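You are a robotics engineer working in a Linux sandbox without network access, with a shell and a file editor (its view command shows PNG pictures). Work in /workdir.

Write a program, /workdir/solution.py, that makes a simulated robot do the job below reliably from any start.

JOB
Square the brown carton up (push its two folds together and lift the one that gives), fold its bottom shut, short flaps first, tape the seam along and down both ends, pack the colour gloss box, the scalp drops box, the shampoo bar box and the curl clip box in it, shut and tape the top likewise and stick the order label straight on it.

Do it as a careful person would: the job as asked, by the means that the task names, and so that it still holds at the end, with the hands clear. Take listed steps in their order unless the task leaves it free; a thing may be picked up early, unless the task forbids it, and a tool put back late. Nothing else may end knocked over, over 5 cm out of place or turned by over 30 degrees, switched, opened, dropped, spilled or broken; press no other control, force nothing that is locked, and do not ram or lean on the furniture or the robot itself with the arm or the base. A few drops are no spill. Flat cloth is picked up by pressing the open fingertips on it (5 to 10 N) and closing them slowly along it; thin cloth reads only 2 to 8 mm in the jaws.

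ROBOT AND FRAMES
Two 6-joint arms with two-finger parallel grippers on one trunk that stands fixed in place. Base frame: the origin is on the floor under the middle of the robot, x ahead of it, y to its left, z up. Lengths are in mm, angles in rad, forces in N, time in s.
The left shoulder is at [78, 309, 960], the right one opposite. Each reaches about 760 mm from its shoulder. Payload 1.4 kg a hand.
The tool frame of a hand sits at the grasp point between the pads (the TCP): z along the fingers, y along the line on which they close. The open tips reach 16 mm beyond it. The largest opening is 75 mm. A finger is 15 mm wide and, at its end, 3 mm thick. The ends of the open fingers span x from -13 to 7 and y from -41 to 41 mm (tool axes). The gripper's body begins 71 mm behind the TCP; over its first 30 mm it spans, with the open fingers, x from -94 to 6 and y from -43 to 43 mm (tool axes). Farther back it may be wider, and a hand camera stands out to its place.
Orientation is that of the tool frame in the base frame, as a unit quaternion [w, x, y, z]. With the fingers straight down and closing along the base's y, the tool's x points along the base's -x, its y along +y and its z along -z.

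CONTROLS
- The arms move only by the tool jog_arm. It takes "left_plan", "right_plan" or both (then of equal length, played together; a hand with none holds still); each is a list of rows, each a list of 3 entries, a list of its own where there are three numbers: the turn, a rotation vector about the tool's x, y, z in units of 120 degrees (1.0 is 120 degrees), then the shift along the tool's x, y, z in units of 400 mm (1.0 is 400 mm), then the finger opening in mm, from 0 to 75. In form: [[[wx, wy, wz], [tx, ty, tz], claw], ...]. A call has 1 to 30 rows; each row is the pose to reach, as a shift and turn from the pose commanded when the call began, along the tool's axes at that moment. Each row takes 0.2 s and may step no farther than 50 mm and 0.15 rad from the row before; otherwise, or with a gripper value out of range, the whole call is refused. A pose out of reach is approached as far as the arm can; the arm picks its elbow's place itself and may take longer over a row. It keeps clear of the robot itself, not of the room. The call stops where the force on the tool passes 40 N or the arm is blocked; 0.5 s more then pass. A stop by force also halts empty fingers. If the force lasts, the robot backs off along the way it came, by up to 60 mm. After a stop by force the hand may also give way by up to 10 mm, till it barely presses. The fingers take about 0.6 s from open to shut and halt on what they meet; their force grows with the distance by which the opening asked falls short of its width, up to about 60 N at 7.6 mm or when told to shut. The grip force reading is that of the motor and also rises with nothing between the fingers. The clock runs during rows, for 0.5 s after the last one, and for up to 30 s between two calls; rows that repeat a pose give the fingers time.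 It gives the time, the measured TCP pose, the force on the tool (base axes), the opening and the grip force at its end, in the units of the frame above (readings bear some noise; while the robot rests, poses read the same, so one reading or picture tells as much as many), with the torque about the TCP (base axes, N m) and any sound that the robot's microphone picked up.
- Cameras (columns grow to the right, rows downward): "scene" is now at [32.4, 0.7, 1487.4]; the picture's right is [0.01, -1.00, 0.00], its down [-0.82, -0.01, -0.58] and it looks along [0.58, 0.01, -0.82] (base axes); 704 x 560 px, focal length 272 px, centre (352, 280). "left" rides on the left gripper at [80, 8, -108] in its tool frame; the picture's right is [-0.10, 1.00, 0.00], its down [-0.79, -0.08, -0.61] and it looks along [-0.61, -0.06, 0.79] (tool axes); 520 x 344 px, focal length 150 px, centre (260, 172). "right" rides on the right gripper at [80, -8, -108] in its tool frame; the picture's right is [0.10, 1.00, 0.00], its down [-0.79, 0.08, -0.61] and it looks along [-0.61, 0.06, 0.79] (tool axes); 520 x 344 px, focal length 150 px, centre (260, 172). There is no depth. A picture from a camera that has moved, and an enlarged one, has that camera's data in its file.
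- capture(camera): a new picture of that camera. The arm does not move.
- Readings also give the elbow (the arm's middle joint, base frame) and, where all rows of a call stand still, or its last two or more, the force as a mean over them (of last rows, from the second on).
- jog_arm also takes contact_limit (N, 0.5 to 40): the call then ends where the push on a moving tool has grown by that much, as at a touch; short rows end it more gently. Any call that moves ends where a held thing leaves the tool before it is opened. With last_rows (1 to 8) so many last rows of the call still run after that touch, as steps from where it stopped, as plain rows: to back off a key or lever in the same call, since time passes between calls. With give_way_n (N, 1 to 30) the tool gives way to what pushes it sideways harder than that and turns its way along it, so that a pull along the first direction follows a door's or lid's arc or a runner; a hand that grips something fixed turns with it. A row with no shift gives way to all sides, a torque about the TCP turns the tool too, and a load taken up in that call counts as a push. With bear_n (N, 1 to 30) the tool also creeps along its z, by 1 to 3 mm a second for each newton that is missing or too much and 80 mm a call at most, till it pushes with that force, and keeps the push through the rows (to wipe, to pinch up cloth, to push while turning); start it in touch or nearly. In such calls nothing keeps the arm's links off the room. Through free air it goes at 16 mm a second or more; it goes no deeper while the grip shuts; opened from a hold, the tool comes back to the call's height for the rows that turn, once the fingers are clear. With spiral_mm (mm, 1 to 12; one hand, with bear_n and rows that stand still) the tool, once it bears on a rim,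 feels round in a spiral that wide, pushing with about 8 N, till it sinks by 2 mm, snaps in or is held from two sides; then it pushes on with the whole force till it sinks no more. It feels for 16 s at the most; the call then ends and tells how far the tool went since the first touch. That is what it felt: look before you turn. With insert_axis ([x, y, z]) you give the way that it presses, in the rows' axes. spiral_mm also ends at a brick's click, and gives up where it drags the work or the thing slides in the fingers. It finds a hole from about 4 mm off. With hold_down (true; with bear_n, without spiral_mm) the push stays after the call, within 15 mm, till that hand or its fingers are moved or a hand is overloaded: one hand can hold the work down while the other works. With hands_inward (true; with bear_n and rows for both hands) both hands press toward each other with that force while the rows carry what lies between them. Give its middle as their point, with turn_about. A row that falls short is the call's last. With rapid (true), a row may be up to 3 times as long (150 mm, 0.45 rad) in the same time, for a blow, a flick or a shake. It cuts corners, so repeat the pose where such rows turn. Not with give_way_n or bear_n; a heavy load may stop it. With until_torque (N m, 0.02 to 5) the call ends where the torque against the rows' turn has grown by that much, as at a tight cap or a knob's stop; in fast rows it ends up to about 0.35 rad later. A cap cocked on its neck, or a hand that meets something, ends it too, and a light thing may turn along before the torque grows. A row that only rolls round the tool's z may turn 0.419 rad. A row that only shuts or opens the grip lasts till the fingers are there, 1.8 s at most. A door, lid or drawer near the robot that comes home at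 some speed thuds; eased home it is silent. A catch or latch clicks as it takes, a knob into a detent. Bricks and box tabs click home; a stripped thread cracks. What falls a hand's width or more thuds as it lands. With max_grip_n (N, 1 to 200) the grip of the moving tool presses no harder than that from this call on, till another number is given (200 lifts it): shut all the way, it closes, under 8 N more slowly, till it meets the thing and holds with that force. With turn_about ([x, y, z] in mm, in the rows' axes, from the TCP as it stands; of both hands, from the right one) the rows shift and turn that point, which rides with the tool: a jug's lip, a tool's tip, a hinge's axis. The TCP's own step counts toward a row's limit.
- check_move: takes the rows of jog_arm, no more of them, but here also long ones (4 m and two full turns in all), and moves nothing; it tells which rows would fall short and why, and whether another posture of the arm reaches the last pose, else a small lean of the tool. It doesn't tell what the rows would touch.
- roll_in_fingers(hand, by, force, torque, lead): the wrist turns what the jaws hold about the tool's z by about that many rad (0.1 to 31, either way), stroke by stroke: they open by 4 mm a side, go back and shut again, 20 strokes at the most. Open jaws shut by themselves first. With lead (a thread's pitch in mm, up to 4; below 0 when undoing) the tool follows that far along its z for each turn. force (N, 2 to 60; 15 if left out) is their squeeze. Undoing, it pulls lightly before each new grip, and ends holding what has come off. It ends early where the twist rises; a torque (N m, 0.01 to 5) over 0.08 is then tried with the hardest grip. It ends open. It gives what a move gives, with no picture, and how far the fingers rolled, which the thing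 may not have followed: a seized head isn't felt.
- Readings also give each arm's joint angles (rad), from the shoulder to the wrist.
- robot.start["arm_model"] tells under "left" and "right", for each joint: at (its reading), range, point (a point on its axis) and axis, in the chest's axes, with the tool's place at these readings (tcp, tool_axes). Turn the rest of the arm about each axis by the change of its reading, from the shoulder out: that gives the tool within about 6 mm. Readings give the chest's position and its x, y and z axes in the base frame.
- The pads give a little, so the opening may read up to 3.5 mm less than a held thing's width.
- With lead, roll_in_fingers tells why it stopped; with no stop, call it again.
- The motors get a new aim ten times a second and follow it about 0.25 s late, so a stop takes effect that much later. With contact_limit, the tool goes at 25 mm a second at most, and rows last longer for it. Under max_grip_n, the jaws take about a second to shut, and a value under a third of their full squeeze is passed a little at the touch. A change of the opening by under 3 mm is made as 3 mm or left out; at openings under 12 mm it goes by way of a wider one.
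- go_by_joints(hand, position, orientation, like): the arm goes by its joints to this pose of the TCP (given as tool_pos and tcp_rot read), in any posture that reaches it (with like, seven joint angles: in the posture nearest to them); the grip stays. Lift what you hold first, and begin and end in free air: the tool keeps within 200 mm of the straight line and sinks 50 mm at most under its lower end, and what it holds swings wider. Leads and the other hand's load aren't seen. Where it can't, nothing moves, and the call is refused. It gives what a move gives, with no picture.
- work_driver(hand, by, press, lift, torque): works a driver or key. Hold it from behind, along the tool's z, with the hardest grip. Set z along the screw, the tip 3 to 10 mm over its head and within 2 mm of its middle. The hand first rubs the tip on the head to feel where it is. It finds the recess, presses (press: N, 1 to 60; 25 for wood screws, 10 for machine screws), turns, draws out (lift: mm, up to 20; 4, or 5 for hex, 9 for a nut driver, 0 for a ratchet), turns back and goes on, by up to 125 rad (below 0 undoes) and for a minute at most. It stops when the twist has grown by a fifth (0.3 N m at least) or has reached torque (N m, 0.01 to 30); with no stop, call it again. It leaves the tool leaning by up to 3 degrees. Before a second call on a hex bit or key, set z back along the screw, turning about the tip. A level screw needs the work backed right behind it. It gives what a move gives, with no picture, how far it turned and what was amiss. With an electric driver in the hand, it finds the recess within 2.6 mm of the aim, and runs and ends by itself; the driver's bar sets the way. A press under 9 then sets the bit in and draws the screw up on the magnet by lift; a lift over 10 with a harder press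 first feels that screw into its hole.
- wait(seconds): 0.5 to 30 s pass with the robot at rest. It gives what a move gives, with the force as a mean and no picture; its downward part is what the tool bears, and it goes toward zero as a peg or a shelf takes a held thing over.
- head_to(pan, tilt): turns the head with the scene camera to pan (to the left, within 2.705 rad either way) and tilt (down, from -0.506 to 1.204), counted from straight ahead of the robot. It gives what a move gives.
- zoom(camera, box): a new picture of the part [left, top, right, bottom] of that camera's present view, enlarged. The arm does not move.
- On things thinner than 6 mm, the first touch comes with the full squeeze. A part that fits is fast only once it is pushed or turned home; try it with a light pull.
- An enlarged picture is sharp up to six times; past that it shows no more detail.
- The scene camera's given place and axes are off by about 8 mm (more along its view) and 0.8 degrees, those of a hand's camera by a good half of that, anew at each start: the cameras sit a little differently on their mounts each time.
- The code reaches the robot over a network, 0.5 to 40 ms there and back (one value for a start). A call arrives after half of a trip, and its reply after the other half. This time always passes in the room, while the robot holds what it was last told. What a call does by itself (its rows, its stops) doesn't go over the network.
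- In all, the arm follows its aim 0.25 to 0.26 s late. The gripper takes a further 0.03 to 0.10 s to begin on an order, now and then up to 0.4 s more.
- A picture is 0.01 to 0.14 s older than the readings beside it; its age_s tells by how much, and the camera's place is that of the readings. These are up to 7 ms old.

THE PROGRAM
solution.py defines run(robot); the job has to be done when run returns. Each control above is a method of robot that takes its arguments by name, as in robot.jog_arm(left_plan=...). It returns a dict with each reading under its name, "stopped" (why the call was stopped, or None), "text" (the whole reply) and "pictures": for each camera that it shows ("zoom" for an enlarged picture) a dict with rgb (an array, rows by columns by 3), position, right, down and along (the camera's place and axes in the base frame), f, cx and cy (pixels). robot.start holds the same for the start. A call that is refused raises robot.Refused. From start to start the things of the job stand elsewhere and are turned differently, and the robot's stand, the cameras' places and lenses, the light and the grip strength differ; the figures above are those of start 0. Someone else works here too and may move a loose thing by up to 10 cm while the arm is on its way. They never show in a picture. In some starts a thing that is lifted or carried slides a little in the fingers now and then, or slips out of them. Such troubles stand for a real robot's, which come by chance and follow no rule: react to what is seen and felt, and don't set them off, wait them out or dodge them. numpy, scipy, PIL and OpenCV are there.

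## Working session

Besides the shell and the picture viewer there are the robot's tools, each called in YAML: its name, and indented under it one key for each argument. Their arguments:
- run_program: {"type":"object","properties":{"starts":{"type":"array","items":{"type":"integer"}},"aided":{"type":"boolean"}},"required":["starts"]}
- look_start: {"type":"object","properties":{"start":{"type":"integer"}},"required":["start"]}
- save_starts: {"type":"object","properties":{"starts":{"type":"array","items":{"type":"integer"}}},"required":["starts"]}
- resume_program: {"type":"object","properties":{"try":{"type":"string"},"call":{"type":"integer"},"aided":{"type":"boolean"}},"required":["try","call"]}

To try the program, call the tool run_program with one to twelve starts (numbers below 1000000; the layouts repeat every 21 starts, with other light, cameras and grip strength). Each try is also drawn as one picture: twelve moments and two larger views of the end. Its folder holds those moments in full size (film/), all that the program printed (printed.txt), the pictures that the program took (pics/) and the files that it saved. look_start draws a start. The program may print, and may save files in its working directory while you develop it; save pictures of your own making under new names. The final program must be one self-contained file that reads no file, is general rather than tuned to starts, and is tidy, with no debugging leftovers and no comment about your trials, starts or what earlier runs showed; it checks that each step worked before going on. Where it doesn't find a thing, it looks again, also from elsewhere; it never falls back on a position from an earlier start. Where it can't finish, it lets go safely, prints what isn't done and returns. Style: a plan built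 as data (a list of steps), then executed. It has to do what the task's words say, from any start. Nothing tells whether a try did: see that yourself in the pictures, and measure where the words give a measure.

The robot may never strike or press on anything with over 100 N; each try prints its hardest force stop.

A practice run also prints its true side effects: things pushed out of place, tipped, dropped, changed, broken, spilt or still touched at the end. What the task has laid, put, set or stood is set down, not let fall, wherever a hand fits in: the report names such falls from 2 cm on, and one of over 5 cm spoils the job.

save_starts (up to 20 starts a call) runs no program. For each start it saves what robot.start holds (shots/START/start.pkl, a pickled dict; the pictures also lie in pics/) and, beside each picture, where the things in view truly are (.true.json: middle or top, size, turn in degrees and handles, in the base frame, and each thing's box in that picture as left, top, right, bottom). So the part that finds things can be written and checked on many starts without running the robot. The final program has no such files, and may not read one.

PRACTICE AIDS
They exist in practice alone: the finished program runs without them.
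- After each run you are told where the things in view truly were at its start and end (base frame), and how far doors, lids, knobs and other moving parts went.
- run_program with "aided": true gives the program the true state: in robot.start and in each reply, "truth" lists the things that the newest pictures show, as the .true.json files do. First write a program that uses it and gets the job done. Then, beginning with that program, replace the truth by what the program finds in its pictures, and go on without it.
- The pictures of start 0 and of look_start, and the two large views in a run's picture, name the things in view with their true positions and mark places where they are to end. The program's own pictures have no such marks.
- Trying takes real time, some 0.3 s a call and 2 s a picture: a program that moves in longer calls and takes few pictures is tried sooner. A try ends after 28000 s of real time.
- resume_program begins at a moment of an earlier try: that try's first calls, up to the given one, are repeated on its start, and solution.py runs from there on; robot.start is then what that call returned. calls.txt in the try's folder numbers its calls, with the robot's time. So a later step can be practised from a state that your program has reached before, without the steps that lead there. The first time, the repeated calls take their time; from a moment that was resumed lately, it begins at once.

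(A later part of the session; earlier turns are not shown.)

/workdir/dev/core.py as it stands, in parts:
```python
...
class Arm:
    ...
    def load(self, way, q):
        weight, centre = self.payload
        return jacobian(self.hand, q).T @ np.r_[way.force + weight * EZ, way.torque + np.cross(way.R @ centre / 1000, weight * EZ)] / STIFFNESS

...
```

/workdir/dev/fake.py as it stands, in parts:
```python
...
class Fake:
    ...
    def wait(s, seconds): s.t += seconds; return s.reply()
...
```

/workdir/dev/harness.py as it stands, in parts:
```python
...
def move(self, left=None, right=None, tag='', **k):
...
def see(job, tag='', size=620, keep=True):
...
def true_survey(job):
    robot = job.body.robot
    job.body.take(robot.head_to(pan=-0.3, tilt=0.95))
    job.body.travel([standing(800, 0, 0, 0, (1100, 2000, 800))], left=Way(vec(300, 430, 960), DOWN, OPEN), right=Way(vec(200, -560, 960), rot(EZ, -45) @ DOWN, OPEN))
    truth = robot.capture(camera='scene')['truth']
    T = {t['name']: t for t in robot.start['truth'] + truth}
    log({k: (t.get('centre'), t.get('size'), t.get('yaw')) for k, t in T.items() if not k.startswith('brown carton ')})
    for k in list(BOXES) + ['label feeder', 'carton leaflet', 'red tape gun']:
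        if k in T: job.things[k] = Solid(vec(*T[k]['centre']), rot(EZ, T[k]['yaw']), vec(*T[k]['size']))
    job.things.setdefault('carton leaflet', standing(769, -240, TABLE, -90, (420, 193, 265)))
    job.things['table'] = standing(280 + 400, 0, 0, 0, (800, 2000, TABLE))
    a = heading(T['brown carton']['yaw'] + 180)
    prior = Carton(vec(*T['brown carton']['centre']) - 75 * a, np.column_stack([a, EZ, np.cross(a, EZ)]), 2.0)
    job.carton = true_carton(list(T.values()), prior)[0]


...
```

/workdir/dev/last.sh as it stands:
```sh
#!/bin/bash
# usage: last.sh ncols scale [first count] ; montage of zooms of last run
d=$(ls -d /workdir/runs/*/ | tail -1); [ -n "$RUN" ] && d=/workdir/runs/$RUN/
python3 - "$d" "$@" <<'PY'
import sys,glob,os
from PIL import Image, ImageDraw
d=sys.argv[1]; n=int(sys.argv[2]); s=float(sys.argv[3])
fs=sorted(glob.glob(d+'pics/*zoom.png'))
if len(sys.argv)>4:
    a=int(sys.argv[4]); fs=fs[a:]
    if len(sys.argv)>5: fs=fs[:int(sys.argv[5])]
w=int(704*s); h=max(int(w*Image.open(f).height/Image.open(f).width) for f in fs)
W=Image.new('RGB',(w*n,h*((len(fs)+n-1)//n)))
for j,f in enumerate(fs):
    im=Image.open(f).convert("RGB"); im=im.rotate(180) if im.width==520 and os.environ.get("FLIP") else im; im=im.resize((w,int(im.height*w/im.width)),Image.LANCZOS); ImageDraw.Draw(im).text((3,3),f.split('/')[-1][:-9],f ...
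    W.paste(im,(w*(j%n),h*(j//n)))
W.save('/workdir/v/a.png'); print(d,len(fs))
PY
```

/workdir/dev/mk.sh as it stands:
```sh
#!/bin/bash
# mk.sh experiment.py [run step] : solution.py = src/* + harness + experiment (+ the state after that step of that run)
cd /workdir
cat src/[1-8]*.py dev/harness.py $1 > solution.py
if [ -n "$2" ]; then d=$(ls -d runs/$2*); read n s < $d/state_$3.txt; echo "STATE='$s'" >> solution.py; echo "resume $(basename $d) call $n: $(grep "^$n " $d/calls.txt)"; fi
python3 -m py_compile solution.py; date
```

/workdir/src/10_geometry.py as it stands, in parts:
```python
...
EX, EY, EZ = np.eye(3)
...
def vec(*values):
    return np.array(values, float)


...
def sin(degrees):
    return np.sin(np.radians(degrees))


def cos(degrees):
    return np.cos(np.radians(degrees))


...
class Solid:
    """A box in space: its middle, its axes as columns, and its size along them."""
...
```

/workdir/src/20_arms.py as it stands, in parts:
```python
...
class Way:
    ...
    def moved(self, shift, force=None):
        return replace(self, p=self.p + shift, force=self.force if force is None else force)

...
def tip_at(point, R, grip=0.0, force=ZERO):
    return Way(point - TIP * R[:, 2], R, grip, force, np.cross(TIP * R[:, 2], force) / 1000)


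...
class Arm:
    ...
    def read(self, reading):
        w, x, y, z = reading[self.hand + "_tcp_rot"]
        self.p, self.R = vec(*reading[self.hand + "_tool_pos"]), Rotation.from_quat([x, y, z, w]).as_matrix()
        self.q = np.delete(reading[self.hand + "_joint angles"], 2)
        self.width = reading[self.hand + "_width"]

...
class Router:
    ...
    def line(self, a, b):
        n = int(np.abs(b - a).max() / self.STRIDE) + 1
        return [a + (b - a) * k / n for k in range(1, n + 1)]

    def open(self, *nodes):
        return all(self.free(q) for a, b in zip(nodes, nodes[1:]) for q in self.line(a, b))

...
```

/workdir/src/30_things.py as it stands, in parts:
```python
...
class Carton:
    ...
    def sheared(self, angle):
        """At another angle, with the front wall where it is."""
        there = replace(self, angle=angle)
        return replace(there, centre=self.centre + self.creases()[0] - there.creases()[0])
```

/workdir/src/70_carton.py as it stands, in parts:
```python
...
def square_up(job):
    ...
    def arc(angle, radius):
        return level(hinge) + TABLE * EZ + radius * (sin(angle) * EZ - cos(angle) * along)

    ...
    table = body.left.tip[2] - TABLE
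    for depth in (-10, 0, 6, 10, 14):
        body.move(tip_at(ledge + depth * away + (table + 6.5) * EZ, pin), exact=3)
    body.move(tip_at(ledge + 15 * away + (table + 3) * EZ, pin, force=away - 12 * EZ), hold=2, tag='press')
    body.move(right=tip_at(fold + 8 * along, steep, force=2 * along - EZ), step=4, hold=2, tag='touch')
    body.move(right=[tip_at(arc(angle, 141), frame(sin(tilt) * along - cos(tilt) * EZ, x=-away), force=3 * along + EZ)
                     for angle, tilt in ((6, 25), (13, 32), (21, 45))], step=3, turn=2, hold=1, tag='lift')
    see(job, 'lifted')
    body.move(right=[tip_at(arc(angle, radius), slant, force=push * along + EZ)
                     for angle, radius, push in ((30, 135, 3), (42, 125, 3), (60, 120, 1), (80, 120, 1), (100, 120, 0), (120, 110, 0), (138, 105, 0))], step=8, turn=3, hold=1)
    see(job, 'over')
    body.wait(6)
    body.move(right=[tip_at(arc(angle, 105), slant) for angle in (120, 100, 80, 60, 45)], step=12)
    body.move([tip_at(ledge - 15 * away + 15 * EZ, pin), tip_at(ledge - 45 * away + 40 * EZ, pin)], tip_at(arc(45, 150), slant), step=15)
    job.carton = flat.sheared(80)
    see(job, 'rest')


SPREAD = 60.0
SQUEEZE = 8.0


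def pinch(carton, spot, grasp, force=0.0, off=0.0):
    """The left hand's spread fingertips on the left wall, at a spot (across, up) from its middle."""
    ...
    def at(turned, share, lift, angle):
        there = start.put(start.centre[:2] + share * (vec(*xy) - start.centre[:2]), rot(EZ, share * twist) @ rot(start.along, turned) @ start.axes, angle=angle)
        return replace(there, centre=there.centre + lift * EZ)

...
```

View /workdir/v/a.png

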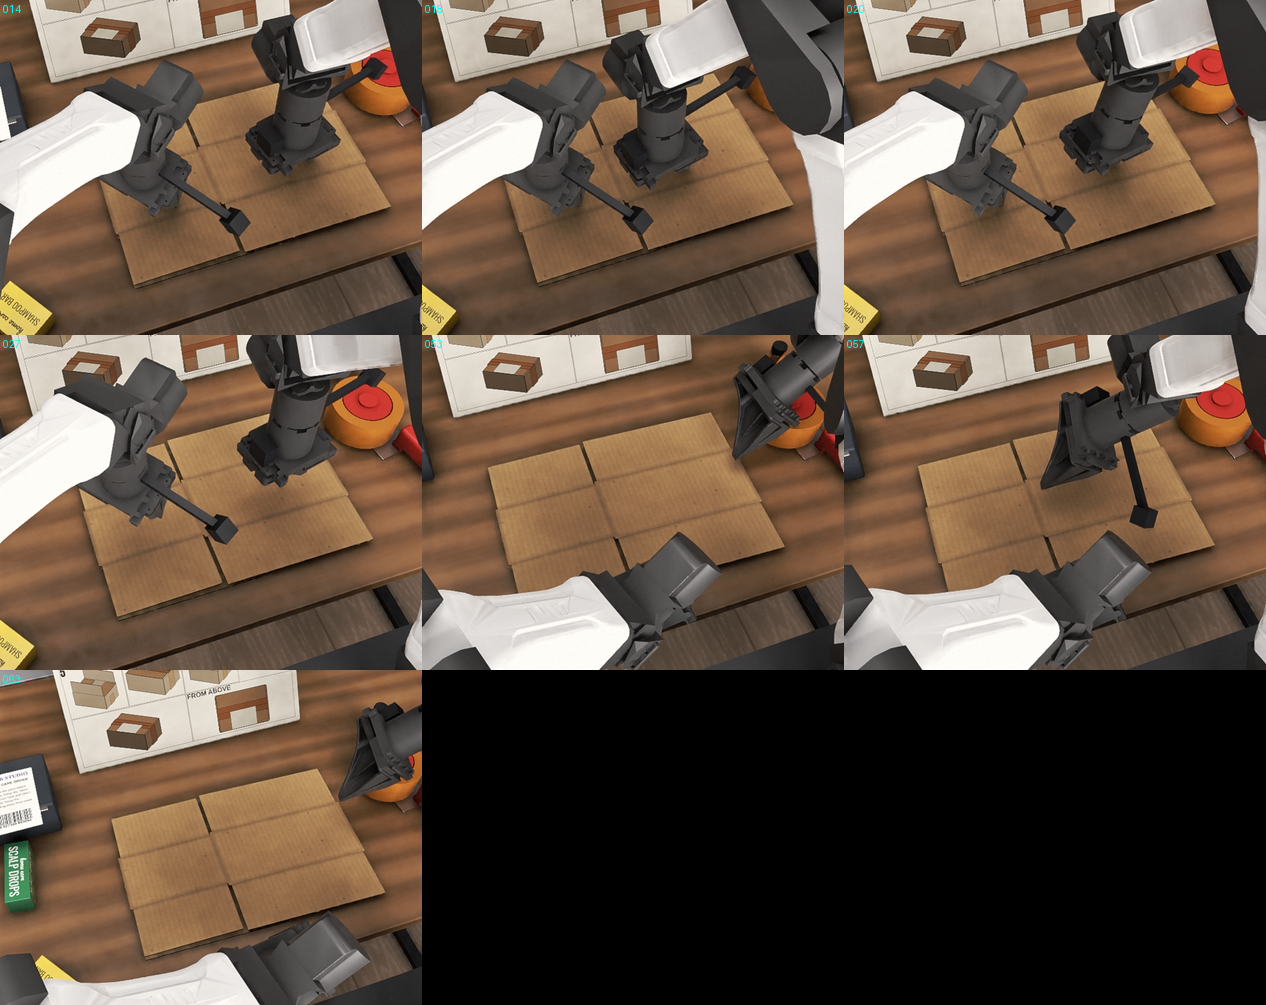

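```bash
cd /workdir
cat > dev/layouts.py <<'E'
import json,glob,numpy as np,cv2
W=np.full((4*300,5*330,3),255,np.uint8)
for k in range(20):
    T={}
    for f in glob.glob(f'/workdir/shots/{k}/pics/*.true.json'):
        d=json.load(open(f))
        for t in (d if isinstance(d,list) else d['things']): T[t['name']]=t
    ox,oy=(k%5)*330,(k//5)*300
    def px(p): return (int(ox+(420-p[1])*0.27),int(oy+290-(p[0]-100)*0.3))
    def poly(c,yaw,pts,col):
        a=np.radians(yaw); R=np.array([[np.cos(a),-np.sin(a)],[np.sin(a),np.cos(a)]])
        cv2.polylines(W,[np.array([px(np.array(c[:2])+R@p) for p in pts])],True,col,1,cv2.LINE_AA)
    def rect(x0,x1,y0,y1): return [(x0,y0),(x1,y0),(x1,y1),(x0,y1)]
    for n,t in T.items():
        if 'size' not in t or 'centre' not in t: continue
        s=t['size']
        if n=='brown carton': poly(t['centre'],t['yaw'],rect(-110,260,-124,124),(0,100,200)); poly(t['centre'],t['yaw'],rect(-110,260,-48,48),(0,100,200))
        elif n=='red tape gun':
            poly(t['centre'],t['yaw'],rect(-153,-25,-28,-6),(0,0,255)); poly(t['centre'],t['yaw'],[(36+53.5*np.cos(a),9+53.5*np.sin(a)) for a in np.arange(0,6.3,.4)],(0,0,255)); poly(t['centre'],t['yaw'],rect(90,153,-62,-20),(0,0,255))
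        elif n=='order label': poly(t['centre'],t['yaw'],rect(-60,60,-33,85),(0,0,0))
        elif n!='label feeder': poly(t['centre'],t['yaw'],rect(-s[0]/2,s[0]/2,-s[1]/2,s[1]/2),(200,0,0))
    for y in (300,-300): cv2.circle(W,px((100,y)),4,(0,0,0),-1)
    for x in (300,500,700): cv2.line(W,px((x,400)),px((x,380)),(0,0,0)); 
    cv2.putText(W,str(k),(ox+5,oy+20),0,0.6,(0,0,0)); cv2.rectangle(W,(ox,oy),(ox+330,oy+300),(180,180,180))
cv2.imwrite('/workdir/v/lay.png',W)
E
python3 dev/layouts.py
```

```text
(no output)
```

View /workdir/v/lay.png

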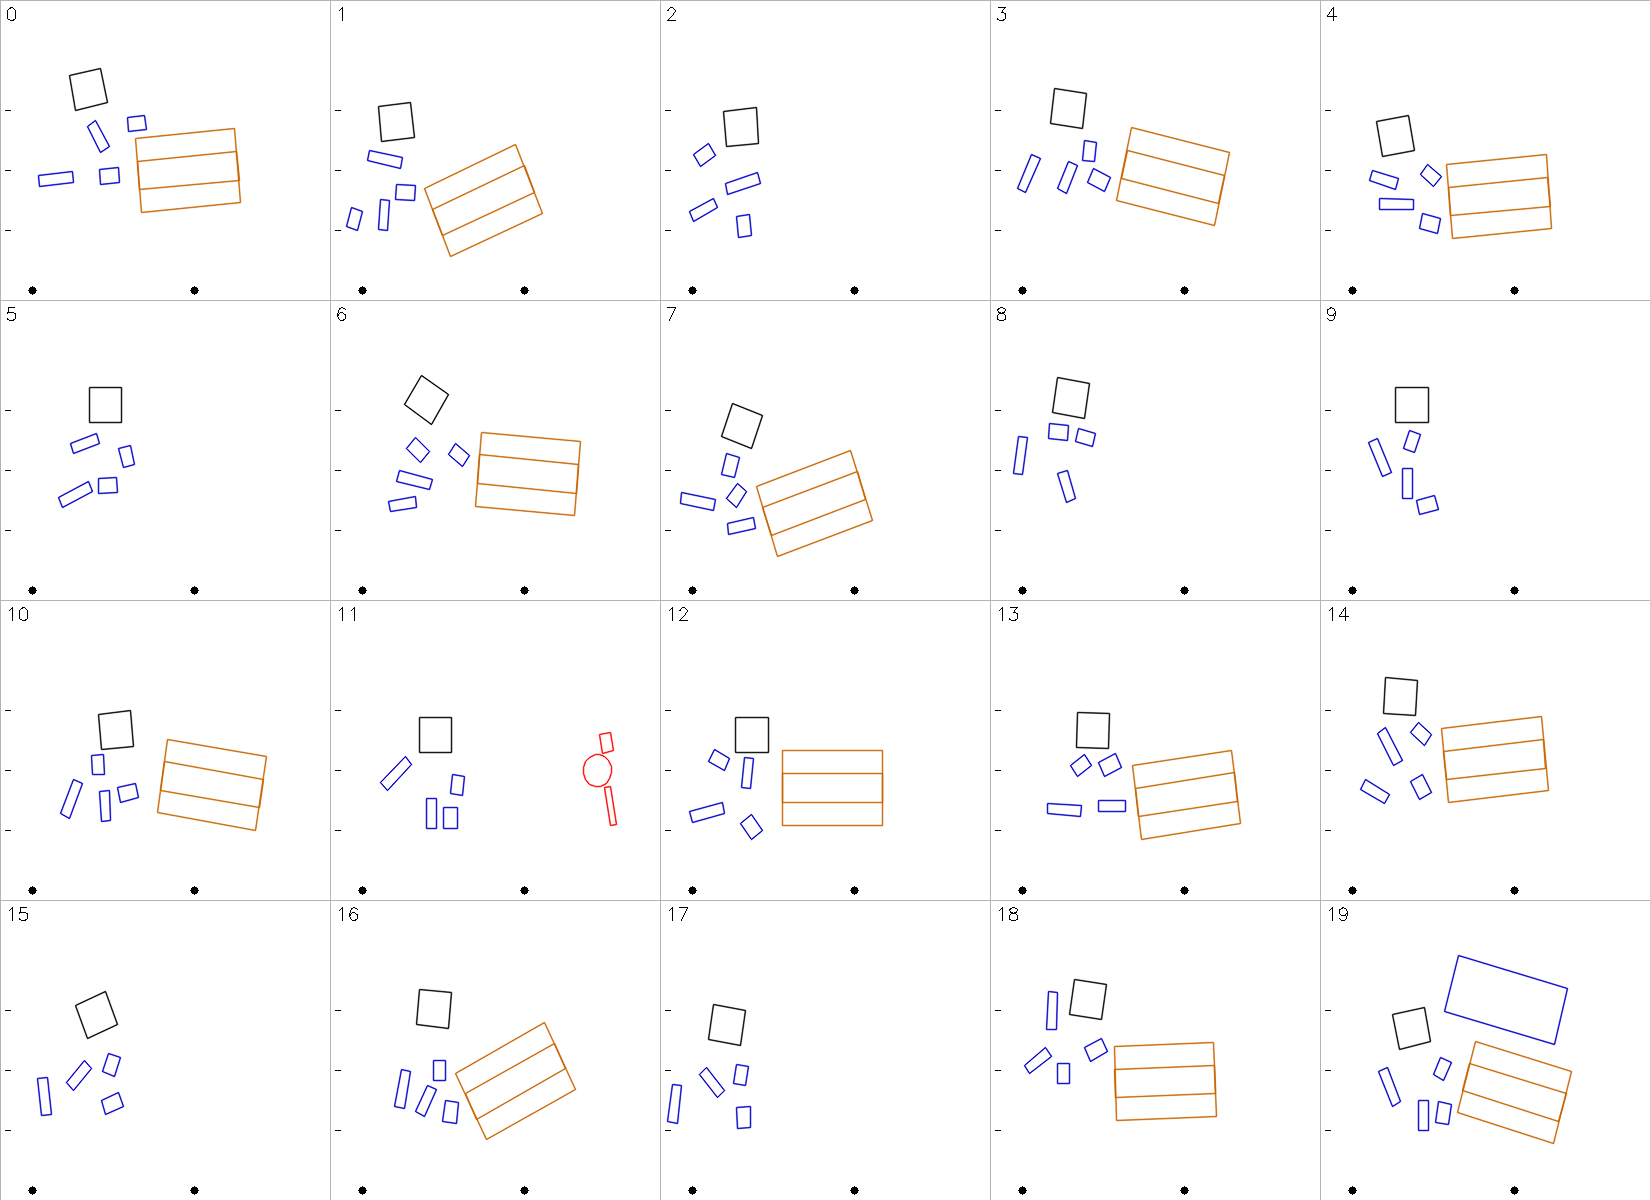

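```bash
cd /workdir; python3 - <<'E'
p='/workdir/src/70_carton.py'; s=open(p).read()
i=s.index("    body.move(right=[tip_at(arc(angle, radius), slant"); j=s.index("SPREAD =")
s=s[:i]+'''    body.move(right=[tip_at(arc(angle, radius), slant, force=push * along + EZ)
                     for angle, radius, push in ((30, 135, 3), (42, 125, 3), (60, 120, 1), (80, 120, 1))], step=8, turn=3)
    pinned, slide = body.left.goal, -70 * along
    bends = ((100, 120, 0.4), (120, 112, 0.8), (140, 108, 1.0))
    body.move([pinned.moved(f * slide, -12 * EZ - 4 * along * (f < 1)) for _, _, f in bends],
              [tip_at(arc(angle, radius) + f * slide, slant) for angle, radius, f in bends], step=8, hold=2, tag='over')
    see(job, 'over')
    body.wait(6)
    body.move(right=[tip_at(arc(angle, 108) + slide, slant) for angle in (120, 100, 80, 60)], step=12)
    body.move([tip_at(ledge + slide + 15 * away + 15 * EZ, pin), tip_at(ledge + slide - 45 * away + 40 * EZ, pin)], tip_at(arc(60, 150) + slide, slant), step=15)
    job.carton = replace(flat, centre=flat.centre + slide).sheared(82)
    see(job, 'rest')


'''+s[j:]
open(p,'w').write(s)
p='/workdir/dev/harness.py'; s=open(p).read()
s=s.replace('''    job.things.setdefault('carton leaflet\'''','''    g = job.things.pop('red tape gun'); job.gun = g
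    for k, (c, size) in dict(handle=((-89, -17.5, 0), (128, 22, 40)), roll=((36, 9, 0), (100, 100, 58)), head=((110, -35, 0), (87, 55, 58))).items(): job.things['gun ' + k] = Solid(g.at(*c), g.axes, vec(*size))
    job.things.setdefault('carton leaflet\'''')
open(p,'w').write(s)
E
cat > dev/x1.py <<'E'
STEPS=[('survey',true_survey),('square',square_up),('turn1',tumble,(440,-200),105,(90,))]
E
dev/mk.sh dev/x1.py;  python3 dev/fake.py 11| grep -v tip= | tail -5; sed -i "s/    g = job.things.pop('red tape gun'); job.gun = g/    g = job.things.pop('red tape gun', Solid(vec(464, -536, 769), rot(EZ, 10), vec(307, 125, 58))); job.gun = g/" dev/harness.py; dev/mk.sh dev/x1.py;  python3 dev/fake.py | grep -v tip=
```

```text
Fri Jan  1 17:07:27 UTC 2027
    a = heading(T['brown carton']['yaw'] + 180)
                ~^^^^^^^^^^^^^^^^
KeyError: 'brown carton'


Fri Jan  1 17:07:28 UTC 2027
{'brown carton': ([440.0, -145.0, 742.0], [220.0, 96.0, 4.0], -90.0), 'colour gloss box': ([359.0, 245.0, 758.0], [36.0, 125.0, 36.0], 14.0), 'scalp drops box': ([491.0, 96.0, 758.0], [36.0, 100.0, 36.0], 84.0), 'shampoo bar box': ([310.0, 81.0, 755.0], [50.0, 70.0, 30.0], -53.0), 'curl clip box': ([533.0, 201.0, 752.0], [45.0, 65.0, 25.0], -28.0), 'order label': ([590.0, 80.0, 815.0], [76.0, 114.0, 0.0], -90.0), 'label feeder': ([616.0, 80.0, 777.0], [120.0, 118.0, 75.0], -90.0)}
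== survey done #3 t=5.5 cpu=0.1
== square done #19 t=48.6 cpu=0.3
aim right 0.8 [0.39, 0.85, -0.34] [-0.64, -0.02, -0.77]
grasp (np.float64(115.00000000000003), 10, 1) 0.95
== turn1 done #31 t=73.2 cpu=0.5
```

run_program:
  starts: [12]
  aided: true

```text
start 12: the program ran to its end; ended at 60 s after 32 calls; force stops 1, the hardest at 40 N; side effects: none; picture: runs/027_start12/film.png
truly, at the start (base frame, mm): brown carton middle [440.0, -145.0, 742.0], turned -90.0 degrees; colour gloss box middle [359.0, 245.0, 758.0], turned 14.0 degrees; brown carton inside top [398.0, -145.0, 818.0], turned -90.0 degrees; scalp drops box middle [491.0, 96.0, 758.0], turned 84.0 degrees; shampoo bar box middle [310.0, 81.0, 755.0], turned -53.0 degrees; curl clip box middle [533.0, 201.0, 752.0], turned -28.0 degrees; order label middle [590.0, 80.0, 815.0], turned -90.0 degrees; brown carton left bottom flap middle [358.0, -110.0, 748.0], turned to 0.0 degrees (shut 90.0, open 0.0); brown carton front bottom flap middle [354.0, -145.0, 742.0], turned to 0.0 degrees (shut 90.0, open 0.0); brown carton left wall middle [440.0, -110.0, 748.0], turned to 2.0 degrees (shut 90.0, open 0.0); brown carton back bottom flap middle [354.0, -295.0, 751.0], turned to 0.0 degrees (shut 90.0, open 0.0); brown carton left top flap middle [522.0, -110.0, 748.0], turned to 0.0 degrees (shut 90.0, open 0.0); brown carton front top flap middle [526.0, -145.0, 742.0], turned to 0.0 degrees (shut 90.0, open 0.0); brown carton back wall middle [440.0, -295.0, 751.0], turned to 178.0 degrees (shut 90.0, open 0.0); brown carton back top flap middle [526.0, -295.0, 751.0], turned to 0.0 degrees (shut 90.0, open 0.0); label feeder middle [616.0, 80.0, 777.0], turned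 -90.0 degrees
truly, at the end (base frame, mm): brown carton middle [446.0, -51.0, 742.0], turned -85.0 degrees; colour gloss box middle [359.0, 245.0, 758.0], turned 14.0 degrees; brown carton inside top [404.0, -54.0, 818.0], turned -85.0 degrees; scalp drops box middle [491.0, 96.0, 758.0], turned 84.0 degrees; shampoo bar box middle [310.0, 81.0, 755.0], turned -53.0 degrees; curl clip box middle [533.0, 201.0, 752.0], turned -28.0 degrees; order label middle [590.0, 80.0, 815.0], turned -90.0 degrees; brown carton back bottom flap middle [371.0, -190.0, 815.0], turned to 0.0 degrees (shut 90.0, open 0.0); brown carton right bottom flap middle [378.0, -234.0, 777.0], turned to 0.3 degrees (shut 90.0, open 0.0); red tape gun middle [464.0, -537.0, 769.0], turned 10.0 degrees; brown carton front bottom flap middle [360.0, -58.0, 742.0], turned to 0.1 degrees (shut 90.0, open 0.0); brown carton right wall middle [460.0, -228.0, 777.0], turned to 27.4 degrees (shut 90.0, open 0.0); brown carton back wall middle [457.0, -183.0, 815.0], turned to 152.6 degrees (shut 90.0, open 0.0); brown carton left bottom flap middle [360.0, -13.0, 780.0], turned to 0.0 degrees (shut 90.0, open 0.0); brown carton right top flap middle [542.0, -221.0, 776.0], turned to -0.0 degrees (shut 90.0, open 0.0); brown carton back top flap middle [543.0, -176.0, 815.0], turned to 0.0 degrees (shut 90.0, open 0.0)
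truly, parts that move: brown carton left bottom flap turns from 90 (shut) to 0 (open) degrees: 0 at the start, 0 to 0 on the way, 0 at the end; brown carton front bottom flap turns from 90 (shut) to 0 (open) degrees: 0 at the start, 0 to 0.4 on the way, 0.1 at the end; brown carton left wall turns from 90 (shut) to 0 (open) degrees: 2 at the start, 2 to 79.3 on the way, 27.4 at the end; brown carton back bottom flap turns from 90 (shut) to 0 (open) degrees: 0 at the start, 0 to 0 on the way, 0 at the end; brown carton left top flap turns from 90 (shut) to 0 (open) degrees: 0 at the start, 0 to 0 on the way, 0 at the end; brown carton front top flap turns from 90 (shut) to 0 (open) degrees: 0 at the start, 0 to 0 on the way, 0 at the end; brown carton back wall turns from 90 (shut) to 0 (open) degrees: 178 at the start, 100.7 to 178 on the way, 152.6 at the end; brown carton back top flap turns from 90 (shut) to 0 (open) degrees: 0 at the start, 0 to 0 on the way, 0 at the end
failed in turn1
```

```bash
cd /workdir; tail -n +2 $(ls -d runs/*/ | tail -1)out.txt; dev/last.sh 3 0.6 -9
```

```text
== survey done #3 t=5.8 cpu=0.1
  table #7 t=15.9 l tip=[ 301.5 -128.7  733.6] e=[-4.2  6.1 -6.2] re=[ 1.4  1.2 -0.5] w=0.0
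  table #7 t=15.9 r tip=[ 441.  -428.8  743.2] e=[ 0.8 -3.7  3.3] re=[-0.5 -0.6 -0.3] w=0.0
  press #21 t=33.0 l tip=[ 330.  -131.1  734.2] e=[-0.9  3.8 -2.2] re=[ 1.1  0.4 -0.2] w=0.0
  touch #22 t=35.4 r tip=[ 442.7 -407.2  741.7] e=[  2.5 -10.    1.8] re=[-1.  -0.9 -0.1] w=0.0
  lift #23 t=39.7 r tip=[ 446.4 -396.2  788.2] e=[ 6.  -9.  -1.8] re=[-2.5 -2.5  0.3] w=0.0
  SEE lifted #25 c=[ 442.5 -213.1  769.9] psi=90.9 up=[-0.4  0. ] ang=20.0 bb=0 bt=0 fb=0 lb=0 lt=0 rb=-0 err=0.8
  STOP 27 t: 46.8 left_tool_pos: [329.8, -144.9, 751.1] left_tcp_rot: [0.253, 0.656, 0.706, 0.085] left_force: [-0.2, -0.6, 2.2] left_torque: [-0.19, 0.01, -0.04] left_width: 9.8 left_grasp_force: 0.1 left_join
  over #27 t=46.8 l tip=[ 337.3 -148.3  737.4] e=[ 5.5 54.8  1.1] re=[ 7.6 -2.7  1.6] w=9.8
  over #27 t=46.8 r tip=[ 441.  -263.2  841.6] e=[  0.8 -20.5  32.4] re=[-1.4 -0.6 -0.4] w=0.0
  SEE over #28 c=[ 450.3 -107.4  802.4] psi=94.2 up=[-0.1  0.7] ang=49.4 bb=0 bt=0 fb=0 ft=0 lb=0 lt=0 rb=0 err=1.1
  SEE rest #32 c=[ 451.4 -116.8  778.4] psi=94.6 up=[-0.  0.] ang=27.4 bb=0 bt=0 fb=0 ft=0 lb=0 rb=0 err=1.1
== square done #32 t=59.9 cpu=0.5
aim right -0.7 [0.19, 0.9, -0.39] [0.23, 0.35, 0.91]
grasp (np.float64(125.00061756929772), 10, 1) 0.95
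  no route right [(5, 96), (18, -36)] 10 1 [-0.56, 0.79, 1.31, 1.21, 0.76, -0.51] [-0.34, 1.15, 1.64, 0.66, 0.42, 1.39]
  no route right [(5, 96), (18, -36)] 10 1 [-0.56, 0.79, 1.31, 1.21, 0.76, -0.51] [-0.34, 1.15, 1.64, 0.66, 0.42, 1.39]
  no route right [(5, 96), (18, -36)] 10 1 [-0.56, 0.79, 1.31, 1.21, 0.76, -0.51] [-0.34, 1.15, 1.64, 0.66, 0.42, 1.39]
  no route right [(5, 96), (18, -36)] 10 1 [-0.56, 0.79, 1.31, 1.21, 0.76, -0.51] [-0.34, 1.15, 1.64, 0.66, 0.42, 1.39]
  no route right [(5, 96), (18, -36)] 10 1 [-0.56, 0.79, 1.31, 1.21, 0.76, -0.51] [-0.34, 1.15, 1.64, 0.66, 0.42, 1.39]
  no route right [(5, 96), (18, -36)] 10 1 [-0.56, 0.79, 1.31, 1.21, 0.76, -0.51] [-0.34, 1.15, 1.64, 0.66, 0.42, 1.39]
Traceback (most recent call last):
  File "solution.py", line 832, in run
    step(job, *args)
    ~~~~^^^^^^^^^^^^
  File "solution.py", line 672, in tumble
    job.travel(left=pinch(start, spot, grasp, 0, 25), right=pivot(start, spot, R, 0, 25))
    ~~~~~~~~~~^^^^^^^^^^^^^^^^^^^^^^^^^^^^^^^^^^^^^^^^^^^^^^^^^^^^^^^^^^^^^^^^^^^^^^^^^^^
  File "solution.py", line 571, in travel
    self.body.travel(self.solids(*without), exact, **goals)
    ~~~~~~~~~~~~~~~~^^^^^^^^^^^^^^^^^^^^^^^^^^^^^^^^^^^^^^^
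  File "solution.py", line 470, in travel
    raise Failed("no free way for the arm")
<run_path>.Failed: no free way for the arm

/workdir/runs/027_start12/ 3
```

View /workdir/v/a.png

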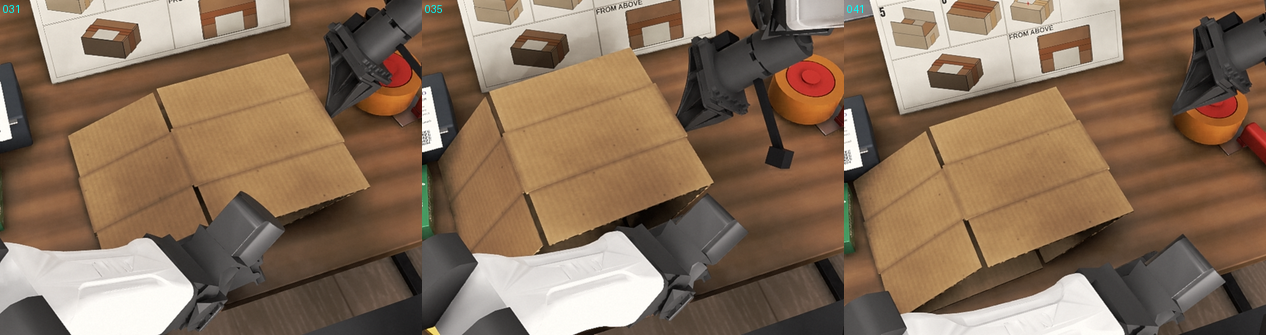

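```bash
cd /workdir; cat runs/027_start12/calls.txt | sed -n 24,30p; ls runs/027_start12/film; python3 - <<'E'
import json
for l in open('/workdir/runs/027_start12/truth.jsonl'):
    d=json.loads(l); print(d['n'],{k:v for k,v in d['read'].items() if 'left' in k})
E
sed -i "s/log('  STOP', self.n, out\['text'\]\[:200\].replace('\\\\n', ' '))/log('  STOP', self.n, out['stopped'])/" dev/harness.py; grep -n STOP dev/harness.py; python3 - <<'E'
from PIL import Image
import glob
fs=sorted(glob.glob('/workdir/runs/027_start12/film/*'))
print([Image.open(f).size for f in fs[:2]])
W=Image.new('RGB',(1500,400))
for i,f in enumerate(fs[7:10]):
    im=Image.open(f); w,h=im.size; W.paste(im.crop((w*.35,h*.3,w*.75,h*.7)).resize((500,400),Image.LANCZOS),(i*500,0))
W.save('/workdir/v/a.png')
E
```

```text
24 39.8 s capture
25 39.8 s zoom
26 44.6 s jog_arm
27 46.8 s jog_arm
28 46.8 s zoom
29 53.4 s wait
30 57.2 s jog_arm
00_0s.png
01_6s.png
02_6s.png
03_12s.png
04_18s.png
05_24s.png
06_35s.png
07_40s.png
08_47s.png
09_53s.png
10_60s.png
11_60s.png
3 {'left_tool_pos': [300.1, 429.7, 957.9], 'left_tcp_rot': [-0.001, 0.0, 1.0, 0.001], 'left_force': [6.5, 4.1, 2.9], 'left_torque': [-0.12, 0.12, -0.05], 'left_width': [75.0], 'left_grasp_force': [0.1], 'left_joint angles': [-0.426, 0.157, 0.0, 1.744, 1.243, 1.574, -0.428], 'left_elbow': [116.0, 325.0, 1220.9]}
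24 {'left_tool_pos': [324.7, -125.6, 747.8], 'left_tcp_rot': [0.273, 0.654, 0.705, 0.024], 'left_force': [-5.0, 7.5, 15.8], 'left_torque': [-0.12, -0.09, 0.04], 'left_width': [0.0], 'left_grasp_force': [43.6], 'left_joint angles': [1.129, 0.885, 0.0, 1.602, 0.15, 1.812, -0.429], 'left_elbow': [155.9, 97.0, 1126.9]}
25 {'left_tool_pos': [324.7, -125.6, 747.8], 'left_tcp_rot': [0.273, 0.654, 0.705, 0.024], 'left_force': [-5.0, 7.5, 15.8], 'left_torque': [-0.12, -0.09, 0.04], 'left_width': [0.0], 'left_grasp_force': [43.6], 'left_joint angles': [1.129, 0.885, 0.0, 1.602, 0.15, 1.812, -0.429], 'left_elbow': [155.9, 97.0, 1126.9]}
28 {'left_tool_pos': [329.8, -144.9, 751.1], 'left_tcp_rot': [0.253, 0.656, 0.706, 0.085], 'left_force': [-0.2, -0.6, 2.2], 'left_torque': [-0.19, 0.01, -0.04], 'left_width': [9.8], 'left_grasp_force': [0.1], 'left_joint angles': [1.169, 1.014, 0.0, 1.325, 0.389, 1.927, -0.403], 'left_elbow': [155.9, 74.9, 1100.0]}
32 {'left_tool_pos': [260.3, -196.8, 788.5], 'left_tcp_rot': [0.265, 0.655, 0.708, 0.008], 'left_force': [4.2, -12.6, -3.2], 'left_torque': [-0.06, 0.05, -0.15], 'left_width': [0.0], 'left_grasp_force': [0.0], 'left_joint angles': [1.295, 0.956, 0.0, 1.257, 0.468, 1.854, -0.267], 'left_elbow': [124.0, 73.0, 1112.1]}
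24:            if out.get('stopped'): log('  STOP', self.n, out['stopped'])
[(640, 400), (640, 400)]
```

View /workdir/v/a.png

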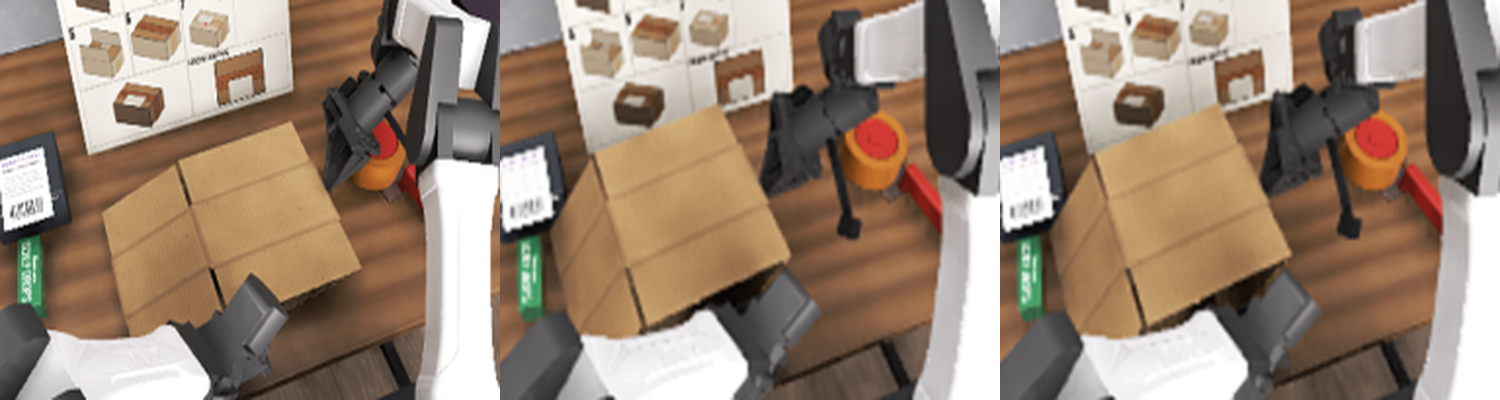

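```bash
cd /workdir
python3 - <<'E'
p='/workdir/src/70_carton.py'; s=open(p).read()
i=s.index("    body.move(right=[tip_at(arc(angle, radius), slant"); j=s.index("SPREAD =")
s=s[:i]+'''    body.move(right=[tip_at(arc(angle, radius), slant, force=push * along + EZ)
                     for angle, radius, push in ((30, 135, 3), (42, 125, 3), (60, 120, 1), (80, 120, 1), (100, 120, 1))], step=8, turn=3)
    body.move(right=[tip_at(arc(angle, radius), slant) for angle, radius in ((120, 112), (137, 110))], step=8, hold=2, tag='over')
    see(job, 'over')
    body.wait(6)
    body.move(right=[tip_at(arc(angle, 110), slant) for angle in (120, 100, 80, 60)], step=12)
    body.move([tip_at(ledge + 15 * away + 15 * EZ, pin), tip_at(ledge - 45 * away + 40 * EZ, pin)], tip_at(arc(60, 150), slant), step=15)
    job.carton = flat.sheared(82)
    see(job, 'rest')


'''+s[j:]
open(p,'w').write(s)
E
dev/mk.sh dev/x1.py 024 survey
```

```text
resume 024_start12 call 3: 3 5.8 s capture
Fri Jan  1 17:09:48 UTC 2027
```

```bash
cd /workdir; dev/mk.sh dev/x1.py 027 survey
```

```text
resume 027_start12 call 3: 3 5.8 s capture
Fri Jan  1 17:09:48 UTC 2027
```

resume_program:
  try: "027_start12"
  call: 3
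  aided: true

```text
start 12: the program ran to its end; ended at 87 s after 48 calls; force stops 0; side effects: none; picture: runs/028_start12/film.png
truly, at the start (base frame, mm): brown carton middle [440.0, -145.0, 742.0], turned -90.0 degrees; colour gloss box middle [359.0, 245.0, 758.0], turned 14.0 degrees; brown carton inside top [398.0, -145.0, 818.0], turned -90.0 degrees; scalp drops box middle [491.0, 96.0, 758.0], turned 84.0 degrees; shampoo bar box middle [310.0, 81.0, 755.0], turned -53.0 degrees; curl clip box middle [533.0, 201.0, 752.0], turned -28.0 degrees; order label middle [590.0, 80.0, 815.0], turned -90.0 degrees; brown carton left bottom flap middle [358.0, -110.0, 748.0], turned to 0.0 degrees (shut 90.0, open 0.0); brown carton front bottom flap middle [354.0, -145.0, 742.0], turned to 0.0 degrees (shut 90.0, open 0.0); brown carton left wall middle [440.0, -110.0, 748.0], turned to 2.0 degrees (shut 90.0, open 0.0); brown carton back bottom flap middle [354.0, -295.0, 751.0], turned to 0.0 degrees (shut 90.0, open 0.0); brown carton left top flap middle [522.0, -110.0, 748.0], turned to 0.0 degrees (shut 90.0, open 0.0); brown carton front top flap middle [526.0, -145.0, 742.0], turned to 0.0 degrees (shut 90.0, open 0.0); brown carton back wall middle [440.0, -295.0, 751.0], turned to 178.0 degrees (shut 90.0, open 0.0); brown carton back top flap middle [526.0, -295.0, 751.0], turned to 0.0 degrees (shut 90.0, open 0.0); label feeder middle [616.0, 80.0, 777.0], turned -90.0 degrees
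truly, at the end (base frame, mm): brown carton middle [428.0, -257.0, 864.0], turned -14.0 degrees; colour gloss box middle [359.0, 245.0, 758.0], turned 14.0 degrees; brown carton inside top [446.0, -183.0, 906.0], turned -14.0 degrees; scalp drops box middle [491.0, 96.0, 758.0], turned 84.0 degrees; shampoo bar box middle [310.0, 81.0, 755.0], turned -53.0 degrees; curl clip box middle [533.0, 201.0, 752.0], turned -28.0 degrees; order label middle [590.0, 80.0, 815.0], turned -90.0 degrees; brown carton left wall middle [364.0, -167.0, 864.0], turned to 68.2 degrees (shut 90.0, open 0.0); brown carton front bottom flap middle [428.0, -257.0, 950.0], turned to -0.0 degrees (shut 90.0, open 0.0); brown carton front top flap middle [429.0, -257.0, 778.0], turned to 1.4 degrees (shut 90.0, open 0.0); brown carton back wall middle [516.0, -131.0, 864.0], turned to 111.8 degrees (shut 90.0, open 0.0); brown carton left bottom flap middle [364.0, -168.0, 946.0], turned to 0.6 degrees (shut 90.0, open 0.0); brown carton left top flap middle [363.0, -167.0, 782.0], turned to -1.2 degrees (shut 90.0, open 0.0); brown carton right wall middle [581.0, -221.0, 864.0], turned to 68.2 degrees (shut 90.0, open 0.0); brown carton back bottom flap middle [516.0, -132.0, 950.0], turned to 0.1 degrees (shut 90.0, open 0.0); brown carton back top flap middle [516.0, -131.0, 778.0], turned to -0.9 degrees (shut 90.0, open 0.0)
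truly, parts that move: brown carton left bottom flap turns from 90 (shut) to 0 (open) degrees: 0 at the start, 0 to 0.6 on the way, 0.6 at the end; brown carton front bottom flap turns from 90 (shut) to 0 (open) degrees: 0 at the start, 0 to 0.6 on the way, -0 at the end; brown carton left wall turns from 90 (shut) to 0 (open) degrees: 2 at the start, 2 to 134.6 on the way, 68.2 at the end; brown carton back bottom flap turns from 90 (shut) to 0 (open) degrees: 0 at the start, 0 to 0.1 on the way, 0.1 at the end; brown carton left top flap turns from 90 (shut) to 0 (open) degrees: 0 at the start, -1.5 to 6.6 on the way, -1.2 at the end; brown carton front top flap turns from 90 (shut) to 0 (open) degrees: 0 at the start, 0 to 1.4 on the way, 1.4 at the end; brown carton back wall turns from 90 (shut) to 0 (open) degrees: 178 at the start, 45 to 178 on the way, 111.8 at the end; brown carton back top flap turns from 90 (shut) to 0 (open) degrees: 0 at the start, -3.3 to 0 on the way, -0.9 at the end
```

```bash
cd /workdir; cat $(ls -d runs/*/ | tail -1)out.txt; dev/last.sh 3 0.6 -9
```

```text
  table #7 t=16.1 l tip=[ 304.3 -128.5  733.9] e=[-1.6  6.3 -6. ] re=[ 1.5  0.3 -0.1] w=0.0
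  table #7 t=16.1 r tip=[ 443.3 -429.8  742.8] e=[ 3.1 -4.7  2.9] re=[-0.6 -0.8 -0.3] w=0.0
  press #18 t=29.7 l tip=[ 330.5 -130.5  734.1] e=[-0.5  4.4 -2.6] re=[0.7 0.2 0.5] w=0.0
  touch #19 t=32.1 r tip=[ 444.  -406.9  741.8] e=[ 3.7 -9.8  1.9] re=[-0.8 -1.1 -0.1] w=0.0
  lift #20 t=36.4 r tip=[ 447.5 -396.1  788.1] e=[ 6.9 -9.  -2. ] re=[-2.2 -2.7 -0. ] w=0.0
  SEE lifted #22 c=[ 442.3 -212.6  770.3] psi=91.0 up=[-1.1  0. ] ang=19.7 bb=0 bt=0 fb=1 lb=0 lt=0 rb=-0 err=0.6
  over #24 t=45.7 r tip=[ 441.3 -178.   825. ] e=[ 1.1 -3.5  9.8] re=[ 1.2  0.  -0.7] w=0.0
  SEE over #25 c=[441.  -85.2 796.9] psi=92.1 up=[-0.  0.] ang=134.6 bb=0 bt=-3 fb=0 ft=0 lb=-0 rb=0 rt=-0 err=1.3
  SEE rest #29 c=[ 443.  -136.9  818.7] psi=92.1 up=[0. 0.] ang=90.6 bb=0 bt=-1 fb=-0 lb=-0 rb=0 rt=-0 err=0.5
== square done #29 t=58.6 cpu=0.5
aim right 0.8 [0.38, 0.86, -0.35] [-0.65, -0.02, -0.76]
grasp (np.float64(134.95612729530268), 26, 1) 0.85
  SEE ready #35 c=[ 443.  -136.9  818.8] psi=92.1 up=[0. 0.] ang=90.6 bb=0 bt=-1 lb=-0 lt=-2 rb=0 rt=-0 err=0.6
  squeeze #37 t=73.4 l tip=[433.8 -28.  830. ] e=[-4.8 -4.5  1.3] re=[-0.5  0.1 -1.2] w=60.6
  squeeze #37 t=73.4 r tip=[ 452.6 -254.   830.2] e=[ 5.3 -3.7  1.5] re=[-1.  -1.6 -0.4] w=0.0
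  SEE squeezed #38 c=[ 454.3 -138.6  819.7] psi=99.8 up=[0.2 0.7] ang=81.9 bb=0 fb=-0 lb=-0 lt=-2 rb=0 rt=-0 err=0.8
  lifted #39 t=74.8 l tip=[431.  -28.  848.2] e=[-7.3 -4.5 -2.2] re=[-0.   0.7 -2. ] w=60.6
  lifted #39 t=74.8 r tip=[ 452.2 -253.4  852.5] e=[ 5.  -3.1  1.9] re=[-0.8 -1.  -0.3] w=0.0
  SEE lifted #40 c=[ 451.4 -138.5  836.8] psi=100.7 up=[6.2 3.8] ang=79.9 bb=0 fb=-0 lb=-0 lt=-1 rb=0 rt=-0 err=0.7
  SEE half #42 c=[ 463.5 -164.5  864. ] psi=162.4 up=[-0.  0.] ang=67.9 bb=-0 fb=-0 ft=1 lb=0 rb=0 rt=-0 err=1.1
  turned #43 t=81.3 l tip=[ 424.9 -103.2  903.6] e=[  4.4 -15.3  17.1] re=[-2.1 -5.6 -0.6] w=60.5
  turned #43 t=81.3 r tip=[ 461.5 -277.1  894.9] e=[-16.6  29.2   7.7] re=[6.4 5.2 2. ] w=0.0
  SEE turned #44 c=[ 470.1 -191.   864. ] psi=166.3 up=[-0.  0.] ang=68.3 bb=0 fb=-0 ft=1 lb=1 lt=-1 rb=0 err=1.1
  SEE bent #46 c=[ 470.1 -191.6  864. ] psi=166.5 up=[-0.   0.1] ang=68.3 bb=0 fb=-0 ft=1 lb=1 lt=-1 rb=0 err=1.1
  down #47 t=84.6 l tip=[ 426.9 -105.4  883.3] e=[  6.4 -17.4  23.6] re=[-2.8 -5.9 -0.9] w=60.4
  down #47 t=84.6 r tip=[ 462.7 -278.   871.1] e=[-15.4  28.4  10.9] re=[6.1 5.  1.9] w=0.0
  SEE down #48 c=[ 472.2 -194.   864. ] psi=166.4 up=[0. 0.] ang=68.2 bb=0 fb=-0 ft=1 lb=1 lt=-1 rb=0 err=1.1
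  SEE free #51 c=[ 472.2 -194.   864. ] psi=166.4 up=[-0.  0.] ang=68.2 bb=0 bt=-1 fb=-0 ft=1 lb=1 lt=-1 err=1.1
== turn1 done #51 t=87.4 cpu=0.9
/workdir/runs/028_start12/ 9
```

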